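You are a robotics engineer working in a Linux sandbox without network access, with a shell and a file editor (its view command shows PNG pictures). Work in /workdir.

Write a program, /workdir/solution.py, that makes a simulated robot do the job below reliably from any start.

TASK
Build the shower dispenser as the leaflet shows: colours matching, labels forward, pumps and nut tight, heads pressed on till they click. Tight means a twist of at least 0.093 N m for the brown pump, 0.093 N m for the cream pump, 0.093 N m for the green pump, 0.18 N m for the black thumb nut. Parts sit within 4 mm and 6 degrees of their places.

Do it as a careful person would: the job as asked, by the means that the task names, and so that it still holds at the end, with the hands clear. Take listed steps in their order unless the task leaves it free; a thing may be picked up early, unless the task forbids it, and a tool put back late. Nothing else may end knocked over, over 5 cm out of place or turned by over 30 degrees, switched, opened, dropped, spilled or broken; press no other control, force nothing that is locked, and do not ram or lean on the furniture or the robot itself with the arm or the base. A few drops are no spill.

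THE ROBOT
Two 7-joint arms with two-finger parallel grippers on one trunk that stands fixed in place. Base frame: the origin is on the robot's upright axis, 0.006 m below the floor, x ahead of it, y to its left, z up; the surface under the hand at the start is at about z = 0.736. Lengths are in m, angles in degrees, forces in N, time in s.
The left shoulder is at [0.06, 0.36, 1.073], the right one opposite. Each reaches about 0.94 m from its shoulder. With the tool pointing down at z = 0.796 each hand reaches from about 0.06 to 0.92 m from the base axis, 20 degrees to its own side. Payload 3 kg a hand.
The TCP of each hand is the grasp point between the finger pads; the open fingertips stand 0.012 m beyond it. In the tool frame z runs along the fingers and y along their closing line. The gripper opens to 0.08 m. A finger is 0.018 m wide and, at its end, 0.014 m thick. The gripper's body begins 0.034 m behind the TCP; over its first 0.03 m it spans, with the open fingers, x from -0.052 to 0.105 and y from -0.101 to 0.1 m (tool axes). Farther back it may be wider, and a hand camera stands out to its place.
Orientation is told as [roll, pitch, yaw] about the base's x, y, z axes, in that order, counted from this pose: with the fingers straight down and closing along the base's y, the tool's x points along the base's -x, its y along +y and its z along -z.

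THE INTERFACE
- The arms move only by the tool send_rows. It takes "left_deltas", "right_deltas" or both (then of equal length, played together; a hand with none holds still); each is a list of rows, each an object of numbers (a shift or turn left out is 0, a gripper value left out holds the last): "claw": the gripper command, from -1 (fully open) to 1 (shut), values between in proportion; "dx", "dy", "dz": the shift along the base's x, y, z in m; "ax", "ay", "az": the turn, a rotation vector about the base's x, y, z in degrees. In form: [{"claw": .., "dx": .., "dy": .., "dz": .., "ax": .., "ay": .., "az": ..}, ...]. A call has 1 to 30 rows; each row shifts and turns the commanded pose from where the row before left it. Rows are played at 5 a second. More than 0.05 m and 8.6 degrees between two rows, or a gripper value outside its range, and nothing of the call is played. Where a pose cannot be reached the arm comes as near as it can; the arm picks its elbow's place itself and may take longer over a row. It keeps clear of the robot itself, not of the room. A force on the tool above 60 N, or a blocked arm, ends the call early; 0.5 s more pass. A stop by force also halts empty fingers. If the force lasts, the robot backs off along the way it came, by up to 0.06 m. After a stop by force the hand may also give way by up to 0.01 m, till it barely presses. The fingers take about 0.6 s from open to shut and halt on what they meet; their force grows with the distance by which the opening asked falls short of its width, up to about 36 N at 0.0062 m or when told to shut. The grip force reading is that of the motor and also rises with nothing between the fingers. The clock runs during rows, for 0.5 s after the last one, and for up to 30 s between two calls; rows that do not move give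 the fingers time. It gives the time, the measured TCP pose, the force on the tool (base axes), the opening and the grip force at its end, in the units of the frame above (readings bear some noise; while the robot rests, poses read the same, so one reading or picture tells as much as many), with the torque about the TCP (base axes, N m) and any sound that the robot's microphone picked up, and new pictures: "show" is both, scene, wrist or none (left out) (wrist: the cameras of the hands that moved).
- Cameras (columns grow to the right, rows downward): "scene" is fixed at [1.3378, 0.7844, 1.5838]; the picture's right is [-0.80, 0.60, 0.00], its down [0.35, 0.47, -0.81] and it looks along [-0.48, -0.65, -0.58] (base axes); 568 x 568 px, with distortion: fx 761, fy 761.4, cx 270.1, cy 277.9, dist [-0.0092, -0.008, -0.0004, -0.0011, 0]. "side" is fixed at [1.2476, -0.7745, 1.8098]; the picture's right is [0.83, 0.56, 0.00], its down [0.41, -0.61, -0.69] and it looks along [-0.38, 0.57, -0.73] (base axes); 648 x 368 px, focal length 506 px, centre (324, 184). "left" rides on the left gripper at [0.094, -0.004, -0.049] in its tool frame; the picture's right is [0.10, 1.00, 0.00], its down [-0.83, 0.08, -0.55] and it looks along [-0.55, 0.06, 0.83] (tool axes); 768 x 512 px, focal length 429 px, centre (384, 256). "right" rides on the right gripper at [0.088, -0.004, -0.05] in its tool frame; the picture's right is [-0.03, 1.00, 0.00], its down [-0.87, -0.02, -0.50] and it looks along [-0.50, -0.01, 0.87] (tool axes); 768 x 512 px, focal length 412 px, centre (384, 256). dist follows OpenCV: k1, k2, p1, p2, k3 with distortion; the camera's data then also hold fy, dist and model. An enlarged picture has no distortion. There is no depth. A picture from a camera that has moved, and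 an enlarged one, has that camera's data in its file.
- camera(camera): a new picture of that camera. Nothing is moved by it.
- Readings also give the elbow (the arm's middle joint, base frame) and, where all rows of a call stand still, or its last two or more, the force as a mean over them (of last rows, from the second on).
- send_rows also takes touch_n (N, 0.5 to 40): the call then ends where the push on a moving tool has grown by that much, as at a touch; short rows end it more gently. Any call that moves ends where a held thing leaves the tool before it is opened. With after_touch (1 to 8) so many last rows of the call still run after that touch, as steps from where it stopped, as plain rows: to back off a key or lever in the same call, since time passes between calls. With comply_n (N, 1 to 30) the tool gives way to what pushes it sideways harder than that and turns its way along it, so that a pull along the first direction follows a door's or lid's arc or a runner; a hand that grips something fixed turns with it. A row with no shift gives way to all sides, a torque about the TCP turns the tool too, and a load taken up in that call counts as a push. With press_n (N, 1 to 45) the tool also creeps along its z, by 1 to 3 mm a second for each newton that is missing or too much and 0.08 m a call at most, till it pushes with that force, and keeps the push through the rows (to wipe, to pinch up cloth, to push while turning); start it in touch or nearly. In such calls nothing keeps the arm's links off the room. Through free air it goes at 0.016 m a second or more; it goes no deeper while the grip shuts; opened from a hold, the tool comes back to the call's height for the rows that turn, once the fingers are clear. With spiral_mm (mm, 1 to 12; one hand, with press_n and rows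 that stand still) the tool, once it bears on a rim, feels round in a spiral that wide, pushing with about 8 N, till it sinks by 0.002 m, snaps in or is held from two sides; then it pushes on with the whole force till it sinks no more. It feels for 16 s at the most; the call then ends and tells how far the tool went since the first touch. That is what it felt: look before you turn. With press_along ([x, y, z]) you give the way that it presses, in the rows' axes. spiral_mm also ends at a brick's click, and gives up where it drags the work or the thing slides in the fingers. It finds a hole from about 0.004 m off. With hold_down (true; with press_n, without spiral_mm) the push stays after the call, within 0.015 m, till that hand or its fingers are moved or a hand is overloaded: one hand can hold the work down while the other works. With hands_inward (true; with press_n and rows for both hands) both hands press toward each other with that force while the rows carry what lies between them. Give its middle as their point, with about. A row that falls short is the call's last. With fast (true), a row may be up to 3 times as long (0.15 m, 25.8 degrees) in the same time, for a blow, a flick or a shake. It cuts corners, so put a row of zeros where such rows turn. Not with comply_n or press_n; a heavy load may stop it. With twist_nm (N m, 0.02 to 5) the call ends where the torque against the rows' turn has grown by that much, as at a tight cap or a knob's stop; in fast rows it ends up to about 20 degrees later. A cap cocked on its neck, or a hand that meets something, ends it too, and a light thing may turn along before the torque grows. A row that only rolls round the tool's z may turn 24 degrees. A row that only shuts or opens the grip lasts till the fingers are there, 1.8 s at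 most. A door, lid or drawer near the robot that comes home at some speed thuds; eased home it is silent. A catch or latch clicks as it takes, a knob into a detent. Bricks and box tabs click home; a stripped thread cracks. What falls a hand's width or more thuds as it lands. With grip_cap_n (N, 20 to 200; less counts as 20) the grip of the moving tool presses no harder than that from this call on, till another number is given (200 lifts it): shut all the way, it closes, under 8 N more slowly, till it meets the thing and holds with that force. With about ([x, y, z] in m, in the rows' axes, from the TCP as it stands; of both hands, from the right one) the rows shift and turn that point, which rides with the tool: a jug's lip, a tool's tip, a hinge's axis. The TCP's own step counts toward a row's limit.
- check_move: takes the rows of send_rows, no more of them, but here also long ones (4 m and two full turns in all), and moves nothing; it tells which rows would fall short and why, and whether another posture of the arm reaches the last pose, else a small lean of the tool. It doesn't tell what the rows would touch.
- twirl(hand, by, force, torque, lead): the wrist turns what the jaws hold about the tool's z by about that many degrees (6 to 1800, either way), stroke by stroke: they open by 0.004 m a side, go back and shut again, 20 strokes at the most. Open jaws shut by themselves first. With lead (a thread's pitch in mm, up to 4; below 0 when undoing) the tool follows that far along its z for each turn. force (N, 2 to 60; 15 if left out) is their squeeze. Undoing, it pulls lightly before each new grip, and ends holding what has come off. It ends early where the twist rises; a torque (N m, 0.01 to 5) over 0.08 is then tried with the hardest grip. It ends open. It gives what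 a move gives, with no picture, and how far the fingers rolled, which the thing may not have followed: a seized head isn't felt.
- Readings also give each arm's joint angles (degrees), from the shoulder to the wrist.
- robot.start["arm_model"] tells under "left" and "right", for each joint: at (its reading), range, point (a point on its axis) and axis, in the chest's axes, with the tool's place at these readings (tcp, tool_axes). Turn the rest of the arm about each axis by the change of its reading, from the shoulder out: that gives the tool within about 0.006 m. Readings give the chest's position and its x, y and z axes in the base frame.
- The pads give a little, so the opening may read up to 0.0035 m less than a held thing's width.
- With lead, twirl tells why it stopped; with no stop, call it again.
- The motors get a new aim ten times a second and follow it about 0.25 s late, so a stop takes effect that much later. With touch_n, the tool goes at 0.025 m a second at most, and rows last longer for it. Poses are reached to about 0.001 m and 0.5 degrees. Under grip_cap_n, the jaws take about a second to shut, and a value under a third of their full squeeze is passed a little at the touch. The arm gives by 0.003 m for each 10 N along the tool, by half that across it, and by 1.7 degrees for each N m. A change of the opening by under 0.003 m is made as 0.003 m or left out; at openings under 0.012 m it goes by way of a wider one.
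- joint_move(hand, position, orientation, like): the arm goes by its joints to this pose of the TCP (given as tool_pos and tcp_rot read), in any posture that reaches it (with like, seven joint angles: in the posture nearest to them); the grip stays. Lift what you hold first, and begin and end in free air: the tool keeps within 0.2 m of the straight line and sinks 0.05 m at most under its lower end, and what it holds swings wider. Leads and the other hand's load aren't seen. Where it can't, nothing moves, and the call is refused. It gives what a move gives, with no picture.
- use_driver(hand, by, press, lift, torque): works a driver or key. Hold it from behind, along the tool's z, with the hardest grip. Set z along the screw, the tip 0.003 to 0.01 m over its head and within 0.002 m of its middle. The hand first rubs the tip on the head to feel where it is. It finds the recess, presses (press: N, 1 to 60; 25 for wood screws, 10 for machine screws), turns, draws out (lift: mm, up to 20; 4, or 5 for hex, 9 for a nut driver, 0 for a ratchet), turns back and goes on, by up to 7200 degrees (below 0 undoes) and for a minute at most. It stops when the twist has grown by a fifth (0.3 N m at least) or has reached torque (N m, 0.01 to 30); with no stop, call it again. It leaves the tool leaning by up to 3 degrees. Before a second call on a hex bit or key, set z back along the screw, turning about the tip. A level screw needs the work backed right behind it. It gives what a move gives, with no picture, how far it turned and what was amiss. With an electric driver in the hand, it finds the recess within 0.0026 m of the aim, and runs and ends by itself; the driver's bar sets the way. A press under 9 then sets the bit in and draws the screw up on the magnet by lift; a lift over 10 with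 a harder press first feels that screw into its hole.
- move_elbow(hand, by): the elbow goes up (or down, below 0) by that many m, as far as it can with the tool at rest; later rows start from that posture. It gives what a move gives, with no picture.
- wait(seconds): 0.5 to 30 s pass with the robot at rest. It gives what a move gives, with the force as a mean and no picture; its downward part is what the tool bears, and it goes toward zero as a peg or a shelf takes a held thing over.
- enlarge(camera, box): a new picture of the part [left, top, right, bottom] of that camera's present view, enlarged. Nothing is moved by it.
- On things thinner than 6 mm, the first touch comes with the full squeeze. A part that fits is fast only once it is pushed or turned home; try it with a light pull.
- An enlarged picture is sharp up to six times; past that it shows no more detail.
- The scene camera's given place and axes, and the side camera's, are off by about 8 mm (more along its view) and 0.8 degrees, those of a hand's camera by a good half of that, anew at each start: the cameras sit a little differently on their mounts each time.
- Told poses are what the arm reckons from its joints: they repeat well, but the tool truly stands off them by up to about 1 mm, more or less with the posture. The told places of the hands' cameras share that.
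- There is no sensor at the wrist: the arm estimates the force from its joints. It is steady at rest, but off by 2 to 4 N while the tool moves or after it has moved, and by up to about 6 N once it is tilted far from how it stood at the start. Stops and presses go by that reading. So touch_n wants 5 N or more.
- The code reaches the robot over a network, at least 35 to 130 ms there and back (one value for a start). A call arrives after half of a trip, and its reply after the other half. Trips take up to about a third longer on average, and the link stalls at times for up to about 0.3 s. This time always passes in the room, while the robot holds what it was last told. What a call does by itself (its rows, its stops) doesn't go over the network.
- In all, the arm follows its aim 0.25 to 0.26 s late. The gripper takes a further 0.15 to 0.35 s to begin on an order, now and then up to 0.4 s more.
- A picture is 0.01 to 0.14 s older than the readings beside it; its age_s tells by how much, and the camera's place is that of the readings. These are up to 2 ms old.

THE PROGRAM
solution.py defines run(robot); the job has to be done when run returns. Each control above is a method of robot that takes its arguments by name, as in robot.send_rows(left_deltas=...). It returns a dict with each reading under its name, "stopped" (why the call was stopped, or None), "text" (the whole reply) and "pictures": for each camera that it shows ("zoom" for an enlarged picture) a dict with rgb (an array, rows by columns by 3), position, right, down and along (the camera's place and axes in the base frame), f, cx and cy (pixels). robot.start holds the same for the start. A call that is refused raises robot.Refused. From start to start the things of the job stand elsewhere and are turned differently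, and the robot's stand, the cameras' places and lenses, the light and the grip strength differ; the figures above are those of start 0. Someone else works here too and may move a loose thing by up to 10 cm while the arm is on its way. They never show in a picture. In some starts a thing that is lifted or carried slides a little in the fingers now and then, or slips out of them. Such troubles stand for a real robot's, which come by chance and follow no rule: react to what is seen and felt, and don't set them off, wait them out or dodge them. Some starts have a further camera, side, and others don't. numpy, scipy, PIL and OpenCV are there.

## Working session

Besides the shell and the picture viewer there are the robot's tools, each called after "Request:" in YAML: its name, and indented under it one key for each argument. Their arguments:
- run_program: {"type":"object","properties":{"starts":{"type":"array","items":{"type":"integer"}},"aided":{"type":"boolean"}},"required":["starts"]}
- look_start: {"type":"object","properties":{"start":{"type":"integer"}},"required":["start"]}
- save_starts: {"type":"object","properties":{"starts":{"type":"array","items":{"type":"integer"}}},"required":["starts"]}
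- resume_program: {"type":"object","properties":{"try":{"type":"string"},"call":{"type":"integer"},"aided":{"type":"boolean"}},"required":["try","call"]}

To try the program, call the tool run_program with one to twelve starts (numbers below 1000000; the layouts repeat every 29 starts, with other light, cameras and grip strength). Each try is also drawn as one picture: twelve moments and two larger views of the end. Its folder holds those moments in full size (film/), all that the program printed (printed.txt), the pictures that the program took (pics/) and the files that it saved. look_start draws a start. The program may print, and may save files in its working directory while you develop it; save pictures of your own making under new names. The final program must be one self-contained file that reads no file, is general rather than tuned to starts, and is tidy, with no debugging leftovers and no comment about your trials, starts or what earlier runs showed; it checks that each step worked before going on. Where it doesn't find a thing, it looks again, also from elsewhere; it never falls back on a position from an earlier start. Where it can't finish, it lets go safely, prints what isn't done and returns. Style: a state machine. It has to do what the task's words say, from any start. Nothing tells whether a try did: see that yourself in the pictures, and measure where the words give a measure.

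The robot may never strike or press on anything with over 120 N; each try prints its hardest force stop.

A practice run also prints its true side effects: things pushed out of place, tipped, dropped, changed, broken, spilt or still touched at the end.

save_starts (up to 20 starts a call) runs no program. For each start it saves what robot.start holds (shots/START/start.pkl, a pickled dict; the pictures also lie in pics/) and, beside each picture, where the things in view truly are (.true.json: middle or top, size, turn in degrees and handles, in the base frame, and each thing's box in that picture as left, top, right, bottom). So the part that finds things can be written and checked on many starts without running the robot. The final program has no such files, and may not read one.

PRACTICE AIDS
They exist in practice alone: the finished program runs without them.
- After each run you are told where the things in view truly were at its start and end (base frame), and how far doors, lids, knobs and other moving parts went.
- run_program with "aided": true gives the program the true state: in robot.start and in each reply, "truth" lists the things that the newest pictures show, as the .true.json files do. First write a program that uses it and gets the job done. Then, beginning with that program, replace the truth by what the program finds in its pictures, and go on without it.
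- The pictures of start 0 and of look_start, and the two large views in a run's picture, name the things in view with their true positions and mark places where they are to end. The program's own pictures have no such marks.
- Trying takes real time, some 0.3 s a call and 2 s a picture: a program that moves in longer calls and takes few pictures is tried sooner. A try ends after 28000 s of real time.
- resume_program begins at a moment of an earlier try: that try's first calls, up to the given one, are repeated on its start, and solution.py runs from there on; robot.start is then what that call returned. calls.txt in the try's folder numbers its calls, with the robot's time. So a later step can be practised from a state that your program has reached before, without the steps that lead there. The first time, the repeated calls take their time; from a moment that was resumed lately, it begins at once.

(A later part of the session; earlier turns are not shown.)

```bash
cd /workdir; sed -n 1,330p src/f_plan.py
```

```text
from e_arm import *
# ---------------------------------------------------------------- planning

ANY_LEAN = np.arange(-170, 181, 10)
LEAST_GAP, GRAZE = 0.6 * MM, -3 * MM  # the gap that a move leaves, and the overlap that is risked as a last resort
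RAKE_OPENING, STEP_IN = 8 * MM, np.array([0.04 * Z])
EASING = 0.037  # how far the leaflet or the board's end is slid where it is in the way
# How high over its seat a part starts its way down, and how far the tool may lean from its axis then.
RISE = {"bottle": 0.055, "pump": 0.085, "plate": 0.045, "nut": 0.032, "head": 0.036}
SEAT_LEAN = {"bottle": 25, "pump": 100, "plate": 22, "nut": 7, "head": 13}


def hold(point, width, cost, closings=ALL_ROUND, leans=ANY_LEAN, backs=(3,), rolls=(0,), cants=(0,)):
    """Ways to take a part at a point (mm, degrees). The tool is turned round the part's axis, canted towards one
    finger, leant round its closing line, rolled round its own axis, and kept so far back."""
    closing, lean, back, roll, cant = np.array(list(itertools.product(closings, leans, backs, rolls, cants)), float).T
    poses = turn(Z, closing) @ turn(X, cant) @ turn(Y, lean) @ pose(TOOL_DOWN) @ turn(Z, roll)
    return np.array(point), poses @ shift(np.outer(-back * MM, Z)), width, cost + 0.03 * np.abs(back - backs[0])


HOLDS = {
    "bottle": [hold((0, 0, MOUTH), 21.6, 0, leans=(0, -10, 10, -20, 20), backs=(2, 4)),
               hold((0, 0, SHOULDER), 45, 0.5, SQUARE, np.arange(-30, 31, 10), (-8, 0)),
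               *(hold((0, 0, z), 45, cost, SQUARE, np.arange(-130, 131, 10), (4, 14, 22))
                 for z, cost in ((25, 1), (42, 0.7), (60, 0.7)))],
    "pump": [hold((0, 0, COLLAR / 2), 29.7, 0, backs=(2, 5)),
             hold((0, 0, 13), 29.7, 0.3, leans=np.arange(-50, 51, 10), backs=[5]),
             *(hold((0, 0, COLLAR / 2), width, cost, leans=(-90, 90), backs=[back], rolls=(-roll, roll))
               for roll, width, back, cost in ((90, COLLAR, 20, 1.5), (70, 24.5, 20, 2.5), (50, 29, 20, 2.5),
                                               (20, 33, 9, 1.5))),
             *(hold((0, 0, z), width, cost) for z, width, cost in
               ((29, 13.1, 1.2), (37, 6.3, 1.2), (42, 6.3, 1.5), (-12, 11.3, 0.8), (-16, 11.3, 1.2),
                (-38, 3.8, 2), (-50, 3.8, 2.3), (-62, 3.8, 2.6)))],
    "plate": [*(hold((x, LIP_Y, LIP), 2, (x / 55) ** 2, (0, 180), np.arange(-40, 41, 5), (0, 1, 2, 3))
                for x in (0, -31, 31, -55, 55)),
              *(hold((x, LIP_Y, LIP), 2, SLIDING_ONLY, (0, 180), np.arange(-45, 46, 5), (2, 6), cants=(0, -15, 15))
                for x in (-85, 85))],
    "nut": [hold((0, 0, 9.6), 23.2, 0, backs=(4, 6)), hold((0, 0, 13), 23.2, 0.3, backs=(4, 6)),
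            hold((0, 0, 13), 23.2, 1.2, leans=np.arange(-50, 51, 5), backs=[10]),
            hold((0, 0, 6.5), 23.2, 0.6, leans=np.arange(130, 231, 10), backs=(5, 7, 9))],
    "head": [*(hold((0, 0, z), 24.1, cost, backs=(5, 2, 7)) for z, cost in ((HEAD / 2, 0), (14, 0.3), (3, 0.6))),
             hold((0, 0, 14), 24.1, 1.2, leans=np.arange(-50, 51, 5), backs=[10]),
             hold((0, 0, HEAD / 2), 28, 2, backs=[7], cants=(-22, 22)),
             hold((0, 0, HEAD / 2), 29, 3.5, backs=(5, 9), cants=(-45, 45, -68, 68)),
             hold((0, -25, 14), 6.3, 1.5, (90, 270), backs=(2, 5)),
             hold((0, -13.5, 10), 51, 1.2, (0, 180, -12, 12, 168, 192), backs=(3, 7), cants=(0, -22, 22))],
}


@dataclass
class Grips:
    """Poses of the tool in a part's own frame, each with its width and cost."""
    poses: np.ndarray
    widths: np.ndarray
    costs: np.ndarray

    def __getitem__(self, index):
        return Grips(self.poses[index], self.widths[index], self.costs[index])

    @property
    def leans(self):
        return angle(self.poses[..., :3, 2], -Z)


@dataclass
class Move:
    """One way to take a part and set it down. entry is the tool's pose in the part's frame before the fingers shut.
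    The ways are offsets of the tool from where it grips or lets go."""
    hand: Hand
    grip: Grips
    cost: float
    pick_posture: np.ndarray
    entry: np.ndarray = None
    opening: float = 0.0
    way_in: np.ndarray = None
    way_out: np.ndarray = None
    purpose: str = None
    goal: np.ndarray = None
    way_down: np.ndarray = None
    way_back: np.ndarray = None
    place_posture: np.ndarray = None


@cache
def grips_of(kind, shape, scale):
    found = [(shift(point * scale) @ poses, np.full(len(poses), width * scale), costs)
             for point, poses, width, costs in HOLDS[kind]]
    grips = Grips(*map(np.concatenate, zip(*found)))
    return grips[tool_room(grips.poses, grips.widths + 2 * MM, Obstacles(shape.skin)) > LEAST_GAP]


@cache
def rakes(depth):
    """Tool poses for pushing along x: the lowest so many metres of the fingers are just behind and above the origin."""
    leans = np.concatenate([turn(Y, np.arange(-48, 49, 12)), turn(X, (-24, -12, 12, 24))])
    turns = (turn(Z, SQUARE)[:, None] @ leans @ pose(TOOL_DOWN)).reshape(-1, 4, 4)
    fingers = np.vstack(pads(RAKE_OPENING))
    x, y, z = np.moveaxis(apply(turns, fingers[:, :3]) + np.outer(fingers[:, 3], X - Z), -1, 0)
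    low = z < z.min(1, keepdims=True) + depth
    return shift(-np.c_[x.max(1, where=low, initial=-1), y.mean(1, where=low), z.min(1)]) @ turns


def way_room(tools, widths, ways, obstacles):
    """The least gap that the gripper leaves on a way from each pose."""
    room, widths = np.full(len(tools), Obstacles.FAR), np.broadcast_to(widths, len(tools))
    for offset in along(ways):
        hopeful = room > LEAST_GAP
        moved = (shift(offset) @ tools)[hopeful]
        room[hopeful] = np.minimum(room[hopeful], tool_room(moved, widths[hopeful], obstacles))
    return room


def ways_back(tools, widths, obstacles):
    """For each pose, a clear way between it and free air for the open gripper, and the gap on that way."""
    back = -tools[:, :3, 2]
    ways, room = np.zeros((len(tools), 1, 3)), np.zeros(len(tools))
    for direction in (back, back * 0 + Z, unit(back * [1, 1, 0.15])):
        todo = room <= LEAST_GAP
        ways[todo, 0] = 0.05 * direction[todo]
        room[todo] = way_room(tools[todo], np.broadcast_to(widths, len(tools))[todo], ways[todo], obstacles)
    return ways, room


def tightness(room):
    return np.where(room > LEAST_GAP, 1.5 * np.exp(-room / (2.5 * MM)), np.inf)


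def stroke(hands, tools, costs, opening, way, obstacles):
    """The cheapest move that sets the tool down at one of these poses and takes it along a way; or None."""
    keep = np.flatnonzero(way_room(tools, opening, np.vstack([way, way[-1] + STEP_IN]), obstacles) > 1.5 * MM)
    keep, moves = keep[np.argsort(costs[keep])[:100]], []
    for hand in hands:
        above, strain = hand.reach_along(tools[keep], [STEP_IN, way], obstacles)
        moves += [Move(hand, None, cost, posture, tool, opening, STEP_IN, way)
                  for tool, cost, posture in zip(tools[keep], costs[keep] + strain, above) if cost < np.inf]
    return min(moves, key=lambda move: move.cost, default=None)


class Planner:
    """Finds a hand, a grip and clear ways to bring one part nearer to its seat."""

    def __init__(self, scene, hands, part, place=None, others=None, hasty=False):
        self.scene, self.hands, self.part = scene, hands, part
        self.others = others or scene.obstacles(without=[part])
        self.holder = next((hand for hand in hands if hand.load is part and place is None), None)
        self.builder = min(hands, key=lambda hand: norm(hand.chain.points[0] - scene.seat(part)[:3, 3]))
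        self.place, self.hasty = part.pose if place is None else place, hasty
        if part.round and 20 < tilt(self.place) < 160 and not self.holder:
            self.place = frame(self.place[:3, 2], Z, self.place[:3, 3])

    def supposing(self, place):
        """A planner that tries only the plain ways of taking the part, from another place."""
        return Planner(self.scene, self.hands, self.part, place, self.others, hasty=True)

    # -- taking the part

    @cached_property
    def everything(self):
        return Obstacles(np.vstack([self.others.points, apply(self.place, self.part.shape.skin)]), self.scene.ground)

    def gaps_along(self, place, way):
        skin = apply(place, self.part.shape.rough_skin)
        return self.scene.clearance(skin + along(way, 0.006)[:, None], [self.part])

    def exits(self):
        """Ways on which the part itself comes free."""
        if tilt(self.place) < 25 and self.place[2, 3] > self.scene.ground(self.place[:3, 3]) + 5 * MM \
                and self.scene.holds(self.place[:3, 3]):
            return [np.outer([0.01, RISE[self.part.kind]], unit(self.place[:3, 2] + Z))]
        ways = [np.array([0.01 * Z, 0.06 * Z])]
        if self.hasty:
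            return ways
        ways += [np.array([0.01 * (Z + side), 0.05 * (Z + side)]) for side in 0.6 * compass(ALL_ROUND[::3])]
        ways += [np.array([0.004 * Z + 0.002 * side, 0.02 * Z + length * side])
                 for length in (0.06, 0.12) for side in compass(ALL_ROUND[::2])]
        exits = []
        for way in ways:
            gaps = self.gaps_along(self.place, np.vstack([way, way[-1] + 0.06 * Z]))
            if gaps.min() > min(gaps[0], 0) - 0.5 * MM and gaps[-3:].min() > 5 * MM and gaps[5:].min() > MM:
                exits.append((norm(way[-1, :2]) - 8 * gaps.mean(), way))
        return [way for _, way in sorted(exits, key=lambda item: item[0])[:12]]

    @cached_property
    def picks(self):
        """The first halves of all moves, the cheapest first."""
        if self.holder:
            grip = Grips(inverse(self.holder.hold), self.holder.width + 2 * MM, self.holder.grip.costs)
            return [Move(self.holder, grip, 0.0, self.holder.posture)]
        grips = grips_of(self.part.kind, self.part.shape, self.scene.unit)
        grips = grips[grips.costs < (1 if self.hasty else SLIDING_ONLY)]
        grips = grips[angle((self.place @ grips.poses)[:, :3, 2], -Z) < 72]
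        grips = grips[tool_room(self.place @ grips.poses, grips.widths + 5 * MM, self.others) > LEAST_GAP]
        tools, count = self.place @ grips.poses, len(grips.costs)
        costs, openings, ways_in = np.full(count, np.inf), np.zeros(count), np.zeros((count, 1, 3))
        for spare, extra in ((0.012, 0), (0.005, 0.8)):
            todo = np.isinf(costs)
            openings[todo] = grips.widths[todo] + spare
            ways_in[todo], room = ways_back(tools[todo], openings[todo], self.everything)
            costs[todo] = tightness(room) + extra
        ways_out, squeeze = np.zeros((count, 2, 3)), np.full(count, np.inf)
        for rank, way in enumerate(self.exits()):
            todo = np.flatnonzero(np.isfinite(costs) & (squeeze > 0.1 + 0.03 * rank))
            cost = tightness(way_room(tools[todo], grips.widths[todo], way, self.others)) + 0.03 * rank
            better = cost < squeeze[todo]
            ways_out[todo[better]], squeeze[todo[better]] = way, cost[better]
        costs = np.maximum(costs, squeeze) + grips.costs + self.scene.dread(tools)
        costs += (angle(tools[:, :3, 2], -Z) / 70) ** 2
        keep, picks = np.flatnonzero(np.isfinite(costs)), []
        for hand in self.hands:
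            above, strain = hand.reach_along(tools[keep], [ways_in[keep], ways_out[keep]], self.others)
            picks += [Move(hand, grips[k], cost, posture, grips.poses[k], openings[k], ways_in[k], ways_out[k])
                      for k, cost, posture in zip(keep, costs[keep] + strain, above) if cost < np.inf]
        return sorted(picks, key=lambda pick: pick.cost)

    @property
    def pick_cost(self):
        return self.picks[0].cost if self.picks else np.inf

    # -- setting it down

    def cheapest(self, purpose, goals, goal_costs, rise, dislike):
        """The cheapest move to any of the goals and that goal's number. dislike(grip) adds to a grip's cost."""
        leans = angle(goals[:, 2, :3], -np.reshape([pick.grip.poses[:3, 2] for pick in self.picks], (-1, 1, 3)))
        totals = np.add.outer([pick.cost + dislike(pick.grip) for pick in self.picks], goal_costs)
        totals += np.where(leans < 102, (leans / 90) ** 2, np.inf)
        bounds, any_spin = totals.min(1, initial=np.inf), self.part.round and (tilt(goals) < 45).all()
        best, least, tried, way_down = (None, None), np.inf, set(), np.array([rise * Z])
        for number in np.argsort(bounds, kind="stable"):
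            if bounds[number] + 0.2 + 0.03 * len(tried) >= least or len(tried) > (120 if self.hasty else 300):
                break
            pick, total = self.picks[number], totals[number]
            hand, grip = pick.hand, pick.grip
            key = (hand.name, *(grip.poses[2] if any_spin else grip.poses[:3]).round(2).ravel())
            if key in tried:
                continue
            tried.add(key)
            tools = goals @ grip.poses
            keep = np.flatnonzero(hand.near(tools) & (total < least))
            keep = keep[tool_room(tools[keep], grip.widths + 8 * MM, self.others) > LEAST_GAP]
            keep = keep[np.argsort(total[keep])[:80]]
            ways, room = ways_back(tools[keep], grip.widths + 8 * MM, self.others)
            room = np.minimum(room, way_room(tools[keep], grip.widths, way_down, self.others))
            keep, ways, room = (values[room > LEAST_GAP] for values in (keep, ways, room))
            above, strain = hand.reach_along(tools[keep], [way_down, ways], self.others)
            total = total[keep] + tightness(room) + strain + self.scene.dread(tools[keep])
            total += 0.08 * np.abs(above - pick.pick_posture).max(1, initial=0)
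            if total.min(initial=np.inf) < least:
                k, least = total.argmin(), total.min()
                best = replace(pick, cost=least, purpose=purpose, goal=goals[keep[k]], way_down=way_down,
                               way_back=ways[k], place_posture=above[k]), keep[k]
        return best

    def leading_on(self, purpose, goals, rests, costs, rise, sequel, dislike=lambda grip: 0):
        """A cheap move to one of the goals, such that sequel() finds a next move from where the part then rests."""
        for _ in range(2 if self.hasty else 5):
            move, k = self.cheapest(purpose, goals, costs, rise, dislike)
            if not move or sequel(self.supposing(rests[k])):
                return move
            steps = difference(rests, rests[k])
            alike = (norm(steps[:, 3:]) < 0.8) | (self.part.round and tilt(rests[k]) < 20)
            costs = costs + np.where(alike & (norm(steps[:, :3]) < 0.04), np.inf, 0.3 * alike)
        return None

    def to_seat(self):
        part = self.part
        seat = shift(Z * PUMP_PERCH * self.scene.unit * (part.kind == "pump")) @ self.scene.seat(part)
        goals = seat @ turn(Z, np.arange(0, 360, 15) if part.round else [0])

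        def dislike(grip):
            weak = grip.costs > (0.9 if part.kind in ("bottle", "plate") else 0.5)
            askew = part.kind == "head" and abs(grip.poses[1, 1]) > 0.3
            return np.inf if grip.leans > SEAT_LEAN[part.kind] or weak or askew else grip.leans / 60

        return self.cheapest("seat", goals, np.zeros(len(goals)), RISE[part.kind], dislike)[0]

    def to_rack(self):
        holes = self.scene.at(RACK_HOLES)
        depths = np.outer(np.r_[np.arange(-65, -12, 4), 8], Z) * self.scene.unit
        holes = holes[self.scene.clearance(holes[:, None] + depths, [self.part, self.scene.fixture]) > 6 * MM]
        drop, spin, hole = box((0, 8, 22), np.arange(0, 360, 20), range(len(holes))).reshape(-1, 3).T
        rests = shift(holes[hole.astype(int)]) @ turn(Z, spin)
        goals = shift(np.outer(drop * MM, Z)) @ rests

        def dislike(grip):
            out_of_sight = apply(inverse(grip.poses), self.part.core)[0] < -0.015
            return 2.0 * out_of_sight

        return self.leading_on("rack", goals, rests, drop / 20, RISE["pump"], Planner.to_seat, dislike)

    def spot_costs(self, points, radius=0.02):
        """How unfit places are for the part: too near other things, or too far from the arms that need it."""
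        def distance(height):
            standing = self.others.points[self.others.points[:, 2] > self.scene.fixture.pose[2, 3] + height]
            return cKDTree(thinned(standing[:, :2], 0.003)).query(points[:, :2])[0]

        def stretch(hands):
            return np.min([norm((points - hand.chain.points[0])[:, :2]) for hand in hands], axis=0)

        room = distance(MM) - radius
        takers = {pick.hand for pick in self.picks if pick.cost < self.pick_cost + 2} or self.hands
        return (2 * np.exp(-room / 0.02) + 3 * np.exp(-distance(0.035) / 0.05)
                + sum(15 * np.clip(stretch(hands) - 0.73, 0, None) for hands in (takers, [self.builder])))

    def spots(self, radius):
        """Free places with their costs: on the board and, for small parts, on top of the rack or the fitted plate."""
        scene, inset, plate = self.scene, radius / MM + 10, self.scene.parts["plate", "steel"]
        cells = scene.at(box(np.arange(BOARD_X[0] + inset, BOARD_X[1] - inset, 10),
                             np.arange(BOARD_Y[0] + inset, BOARD_Y[1] - inset, 10), [0]))
        costs, found = self.spot_costs(cells, radius) + 0.2 * scene.random.random(len(cells)), []
        for _ in range(16):
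            found.append((cells[costs.argmin()], costs.min()))
            costs[norm(cells - found[-1][0]) < 0.06] = np.inf
        if self.part.kind in ("nut", "head"):
            found += [(ledge, 3.5) for ledge in scene.at((RACK_HOLES[1:] + RACK_HOLES[:-1]) / 2)]
            if scene.parts["nut", "black"].done:
                found += [(ledge, 3.5) for ledge in apply(plate.pose, box((-52, 52), [40], [PLATE]) * scene.unit)]
        spots, costs = map(np.array, zip(*found))
        leans = np.array([0, -0.75, 0.75]) * min(SEAT_LEAN[self.part.kind], 40)
        turns = turn(Z, ALL_ROUND[::3])[:, None] @ turn(Y, leans)
        tools = (shift(spots + 0.02 * Z)[:, None, None] @ turns @ pose(TOOL_DOWN)).reshape(-1, 4, 4)
        able = tool_room(tools, 0.04, self.others) > LEAST_GAP
        able[able] = np.isfinite(self.builder.reach(tools[able], self.others)[1])
        costs += 2.5 * ~able.reshape(len(spots), -1).any(1)
        return [(spots[k], costs[k]) for k in np.argsort(costs)[:7]]

    def to_spot(self, up, sequel):
        """A move that sets the part on a free spot, with this direction of its own upward."""
        if not self.picks:
            return None
        shape, goals, rests, costs = self.part.shape, [], [], []
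```

```bash
cd /workdir; sed -n 330,575p src/f_plan.py
```

```text
        shape, goals, rests, costs = self.part.shape, [], [], []
        spins, now = turn(Z, ALL_ROUND[::3]), self.place[2, :3]
        lie = swing(up, Z) @ shift(-shape.middle)
        rights_itself = angle(now, up) > 50 and self.part.kind != "bottle"
        slants = [0, 10, 20] + [31] * bool(up @ Z > 0.9) if rights_itself else [0]
        for spot, cost in self.spots(min(norm(apply(lie, shape.corners)[:, :2]).max(), 0.042)):
            for slant, drop in itertools.product(slants, (0, 0.005)):
                leaning = turn(lie[:3, :3] @ np.cross(now, up) + 1e-9 * X, slant) @ lie
                rest, goal = (shift(spot + Z * (rise - apply(way, shape.corners)[:, 2].min())) @ spins @ way
                              for way, rise in ((lie, 0), (leaning, drop)))
                skins = apply(rest, shape.rough_skin)
                free = np.minimum(*(self.others.gaps(skins + rise * Z, 0.0) for rise in (0.012, 0.04))) > 0.0105
                goals, rests = goals + list(goal[free]), rests + list(rest[free])
                costs += [cost + 80 * drop + slant / 30] * free.sum()
        return self.leading_on("spot", *map(np.array, (goals, rests, costs)), 0.04, sequel) if goals else None

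    def to_stand(self):
        """A move after which the part stands ready for its seat."""
        return self.to_rack() if self.part.kind == "pump" else self.to_spot(Z, Planner.to_seat)

    def onward(self):
        return self.to_seat() or self.to_stand()

    def aside(self, sequel=onward):
        """A move that lays the part on a free spot: much as it lies now, or on its side if it is upside down."""
        now = self.place[2, :3]
        sides = compass(np.array({"bottle": SQUARE, "head": (14, 166)}.get(self.part.kind, ALL_ROUND[::3])))
        if self.part.kind == "plate" or (tilt(self.place) < 45 and self.part.kind != "pump"):
            return self.to_spot(Z, sequel)
        if self.part.round and 20 < tilt(self.place) < 160:
            return self.to_spot(unit(now * [1, 1, 0]), sequel)
        nearest = sides[np.argsort(angle(sides, now))[:1 + (tilt(self.place) > 150)]]
        return next(filter(None, (self.to_spot(side, sequel) for side in nearest)), None)

    # -- sliding it

    def slides(self, purpose, tools, costs, opening, place, bearings=np.nan, rise=0.0):
        """Moves that slide the part from a place, with the tool at one of these poses; the most promising first.
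        A pose with a bearing serves only for that direction."""
        able = np.any([hand.near(tools) for hand in self.hands], axis=0)
        able[able] = way_room(tools[able], opening, STEP_IN, self.everything) > LEAST_GAP
        able[able] = np.min([hand.reach(tools[able], self.others)[1] for hand in self.hands], axis=0) < np.inf
        costs, place = costs + self.scene.dread(tools), shift(rise * Z) @ place
        ends = np.concatenate([length * compass(ALL_ROUND) for length in (0.02, 0.03, 0.06, 0.1, 0.16)])
        ends = ends[np.argsort(3 * norm(ends) + self.spot_costs(apply(place, self.part.core) + ends))]
        while len(ends):
            end, ends = ends[0], ends[1:]
            keep = able & ~(np.abs(wrap(bearings - heading(end))) > 5)
            if not keep.any():
                continue
            gaps = self.gaps_along(place, end[None] + 0.3 * MM * Z)
            if gaps.min() < np.clip(gaps[0], -3 * MM, 0) - MM:
                continue
            move = stroke(self.hands, tools[keep], costs[keep], opening, np.array([0 * Z, end]) + rise * Z, self.others)
            if move:
                ends = ends[norm(ends - end) > 0.25 * norm(end)]
                yield replace(move, purpose=purpose, entry=inverse(self.place) @ move.entry, goal=shift(end) @ place)

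    @cached_property
    def pushes(self):
        """Moves that set the fingertips down behind the part and push it."""
        skin, centre = apply(self.place, self.part.shape.skin), apply(self.place, self.part.core)
        place, bearings, anchors, found = self.place, ALL_ROUND, [centre], []
        if self.part.kind == "plate":
            bearings = bearings[np.abs(compass(bearings) @ place[:3, 0]) < 0.4]
            anchors = apply(place, box(np.arange(-68, 69, 17), [LIP_Y], [0]) * self.scene.unit)
            if tilt(place) > 1:
                place = shift(np.r_[place[:2, 3], self.scene.fixture.pose[2, 3]]) @ turn(Z, heading(place[:3, 0]))
        for bearing, anchor, depth in itertools.product(bearings, anchors, (0.007, 0.011, 0.02)):
            lane = shift(anchor) @ turn(Z, bearing)
            ahead, askew = apply(inverse(lane), skin), abs(apply(inverse(lane), centre)[1])
            ahead = ahead[np.abs(ahead[:, 1]) < 0.02]
            level = min(ahead[:, 2].max(), ahead[:, 2].min() + 0.03) - depth
            tools = lane @ shift([ahead[ahead[:, 2] > level, 0].min() - 3 * MM, 0, level]) @ rakes(depth)
            found.append((tools, angle(tools[:, :3, 2], -Z) / 60 + 30 * askew + 0.007 / depth, [bearing] * len(tools)))
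        tools, costs, bearings = map(np.concatenate, zip(*found))
        return list(itertools.islice(self.slides("rake", tools, costs, RAKE_OPENING, place, bearings), 10))

    def rake(self):
        """A move that pushes the part to where it can be taken."""
        costs = [0.5 * move.cost + self.supposing(move.goal).pick_cost for move in self.pushes]
        return self.pushes[np.argmin(costs)] if np.isfinite(costs).any() else None

    def nudge(self):
        """A move that at least pushes the part to a better place."""
        return next((move for move in self.pushes if self.gain(move) > 0.1), None)

    def shove(self):
        """A move that pinches an end of a lying pump, or of the plate's lip, and drags the part to where it can be
        lifted. The fingers may stand askew: the part then swivels as they shut."""
        grips = grips_of(self.part.kind, self.part.shape, self.scene.unit)
        handles = {"pump": box([0], [0], (-50, 37)), "plate": box((-85, 85), [LIP_Y], [LIP])}.get(self.part.kind, ())
        sunk = self.scene.fixture.pose[2, 3] - apply(self.place, self.part.shape.corners)[:, 2].min()
        for yaw, handle in itertools.product((0, 15, -15, 30, -30, 45, -45), handles):
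            pivot = apply(self.place, handle * self.scene.unit)
            place = about(pivot, turn(Z, yaw)) @ self.place
            tools = place @ grips.poses[grips.widths < 8 * MM]
            tools = tools[(norm(tools[:, :3, 3] - pivot) < 0.015) & (angle(tools[:, :3, 2], -Z) < 48)]
            moves = self.slides("shove", tools, angle(tools[:, :3, 2], -Z) / 40, 0.018 + 0.0006 * abs(yaw), place,
                                rise=sunk + 2 * MM if sunk > 3 * MM else 0)
            moves = list(itertools.islice(moves, 25))
            picks = [len(Planner(self.scene, self.hands, self.part, move.goal, self.others).picks) for move in moves]
            if any(picks):
                return moves[np.argmax(picks)]
        return None

    # -- choosing

    def gain(self, move):
        return np.subtract(*self.spot_costs(apply(np.array([self.place, move.goal]), self.part.core)))

    def to_room(self):
        """A move that lays the part on a free spot, whether or not a next move is in sight from there."""
        return self.aside(bool) or self.to_spot(self.place[2, :3], bool)

    def anywhere(self):
        """Any move that takes the part to where there is more room, or nearer to the arms."""
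        move = self.to_room()
        if self.holder or (move and self.gain(move) > 0.5):
            return move
        ways = [self.rake] if move else [self.shove, self.rake] if self.part.kind == "pump" else [self.rake, self.shove]
        return next(filter(None, (way() for way in ways)), move)

    def best(self, barred=()):
        """The move that brings the part nearest to its seat, leaving out some purposes; or None."""
        ways = {"seat": self.to_seat, "rack": self.to_stand, "aside": self.aside, "anywhere": self.anywhere}
        return next(filter(None, (way() for purpose, way in ways.items() if purpose not in barred)), None)


class Coaxer(Planner):
    """A planner for a part that no plain grip fits. It bends grips, ways out and postures at random,
    and keeps what gains room."""

    GIVE = np.array([6 * MM, 3 * MM, 2 * MM, 0.35, 0.15, 0.35])

    def bent(self, hand, grips, genes):
        """The moves that rows of genes stand for, and the gaps that they leave. A row holds the grip's bend (6),
        the fingers' spare opening (1), the slant of the way (3) and the posture (7), which is mended in place."""
        chain, (bends, spare, slants) = hand.chain, np.split(genes[:, :10].clip(-1, 1, genes[:, :10]), (6, 7), 1)
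        entries = grips.poses @ nudged(shift(MM * Z), bends * self.GIVE)
        tools, openings = self.place @ entries, grips.widths + (11 + 7 * spare[:, 0]) * MM
        ways, postures = 0.06 * unit(0.3 * Z - tools[:, :3, 2] + slants), genes[:, 10:]
        skin = apply(self.place, self.part.shape.skin[::len(self.part.shape.skin) // 60])
        gaps, others, everything = [ways[:, 2] / 3], self.others.close_by(), self.everything.close_by()
        for share in (0, 0.15, 0.4, 0.7, 1):
            moved = shift(share * ways) @ tools
            gaps.append(tool_room(moved, openings, everything, -0.02) - 3 * MM * share)
            if share > 0:
                gaps.append(others.gaps(skin + share * ways[:, None], 2 * MM * share))
            if share in (0, 1):
                postures = chain.solve(moved, postures, 5)[0]
                genes[:, 10:] = genes[:, 10:] if share else postures
                gaps += [hand.limb_room(postures, others) - MM, (1.5 - chain.strain(postures).clip(0, 4)) * 4 * MM,
                         3 * MM - 4 * apart(chain.forward(postures), moved, 1, 300)]
        return (entries, openings, ways[:, None], postures), np.transpose(gaps)

    def bred(self, hand, grips):
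        """The picks of one hand. Each grip is improved on its own, and the worse ones are given up by and by."""
        def faults():
            shortfall = (2.5 * MM - self.bent(hand, grips[lines], genes)[1]).clip(0)
            return (shortfall.max(1) + 0.3 * norm(shortfall)) / MM + 0.4 * norm(genes[:, :6]) + 0.3 * grips.costs[lines]

        random, lines = self.scene.random, np.arange(len(grips.costs))
        postures = hand.chain.postures_for(self.place @ grips.poses, random.normal(0, 0.7, len(lines)))[0]
        genes = np.c_[np.zeros((len(lines), 10)), postures]
        for count in np.geomspace(200, 5, 60).astype(int):
            order = np.argsort(faults())
            best = order[np.sort(np.unique(lines[order], return_index=True)[1])][:count]
            lines, genes = (np.resize(values[best], (len(best) + 200, *values.shape[1:])) for values in (lines, genes))
            genes[len(best):] += (random.normal(size=(200, 17)) * np.repeat([1, 0.3], [10, 7])
                                  * np.exp(random.uniform(-3.3, -0.5, (200, 1))))
        grips = grips[lines[:len(best)]]
        moves, gaps = self.bent(hand, grips, genes[:len(best)])
        return [(gap, Move(hand, grips[k], 6 + grips.costs[k] - gap / MM, posture, entry, opening, way, way))
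                for k, (gap, entry, opening, way, posture) in enumerate(zip(gaps.min(1), *moves))]

    @cached_property
    def brood(self):
        grips = grips_of(self.part.kind, self.part.shape, self.scene.unit)
        grips = grips[(angle((self.place @ grips.poses)[:, :3, 2], -Z) < 75) & (grips.costs < SLIDING_ONLY)]
        grips = replace(grips, costs=grips.costs + 3 * self.scene.dread(self.place @ grips.poses))
        grips = grips[tool_room(self.place @ grips.poses, grips.widths, self.others, -0.02) > -0.02]
        within = [(hand, grips[hand.near(self.place @ grips.poses)]) for hand in self.hands]
        return [found for hand, near in within if len(near.costs) for found in self.bred(hand, near)]

    def leaving(self, least_gap):
        return sorted((pick for gap, pick in self.brood if gap > least_gap), key=lambda pick: pick.cost)

    @cached_property
    def picks(self):
        return self.leaving(LEAST_GAP)

    def graze(self):
        """A move on which the hand may lightly touch what stands round the part."""
        self.picks = self.leaving(GRAZE)
        return self.to_room()


def easing(scene, hands, part):
    """The leaflet or the board and a move that slides it a little, such that the part can then be taken; or None."""
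    options = []
    if scene.leaflet:
        place, corners = scene.leaflet.pose, scene.leaflet.shape.corners
        face = (0.6 * corners[corners[:, 1].argmin()] + 0.4 * corners[corners[:, 2].argmax()]) * [0, 1, 1]
        options.append((scene.leaflet, apply(place, face), place[:3, 1], place @ shift(EASING * Y)))
    for side in (-1, 1):
        place, bar, pivot = scene.fixture.pose, *scene.at([RACK_HOLES[1] - [0, 21.5 * side, 11], [-160, -30, 0]])
        swivel = about(pivot, turn(Z, side * np.degrees(EASING / norm(bar - pivot))))
        options.append((scene.fixture, bar, side * place[:3, 1], swivel @ place))
    for planner, (body, point, direction, goal) in itertools.product((Planner, Coaxer), options):
        step, riders, way = difference(body.pose, goal), scene.riders(body), np.array([(EASING + 3 * MM) * direction])
        tools = shift(point - 3 * MM * direction) @ turn(Z, heading(direction)) @ rakes(0.011)
        tools = tools[way_room(tools, RAKE_OPENING, STEP_IN, scene.obstacles()) > LEAST_GAP]
        costs = angle(tools[:, :3, 2], -Z) / 60
        move = stroke(hands, tools, costs, RAKE_OPENING, way, scene.obstacles([body, *riders]))
        if move and body not in scene.eased:
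            body.move(step, riders)
            helps = planner(scene, hands, part).pick_cost < np.inf
            body.move(-step, riders)
            if helps:
                return body, replace(move, goal=goal)
    return None


def boxed_in(scene, hands, part):
    """Whether a part will be much harder to take once the parts before it are in their seats."""
    earlier = {other: scene.seat(other) for other in scene.parts.values()
               if STEPS.index(other.kind) <= STEPS.index(part.kind) and other is not part}
    if part.kind == STEPS[0] or norm(part.centre - scene.holder.middle) > 0.3:
        return False
    later = Planner(scene.supposing(earlier), hands, part).pick_cost
    return later > 2.5 and later >= Planner(scene.supposing(dict.fromkeys(earlier)), hands, part).pick_cost + 1


def hindrance(scene, hands, part):
    """A loose part that keeps this one from being taken and can be taken itself, or None."""
    near = [other for other in scene.loose() if other is not part and norm(other.centre - part.centre) < 0.25]
    gone = dict.fromkeys(near)
    if Planner(scene.supposing(gone), hands, part).picks:
        for other in sorted(near, key=lambda other: -norm(other.centre - part.centre)):
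            del gone[other]
            if not Planner(scene.supposing(gone), hands, part).picks:
                if Planner(scene, hands, other).picks:
                    return other
                gone[other] = None
    return None
```

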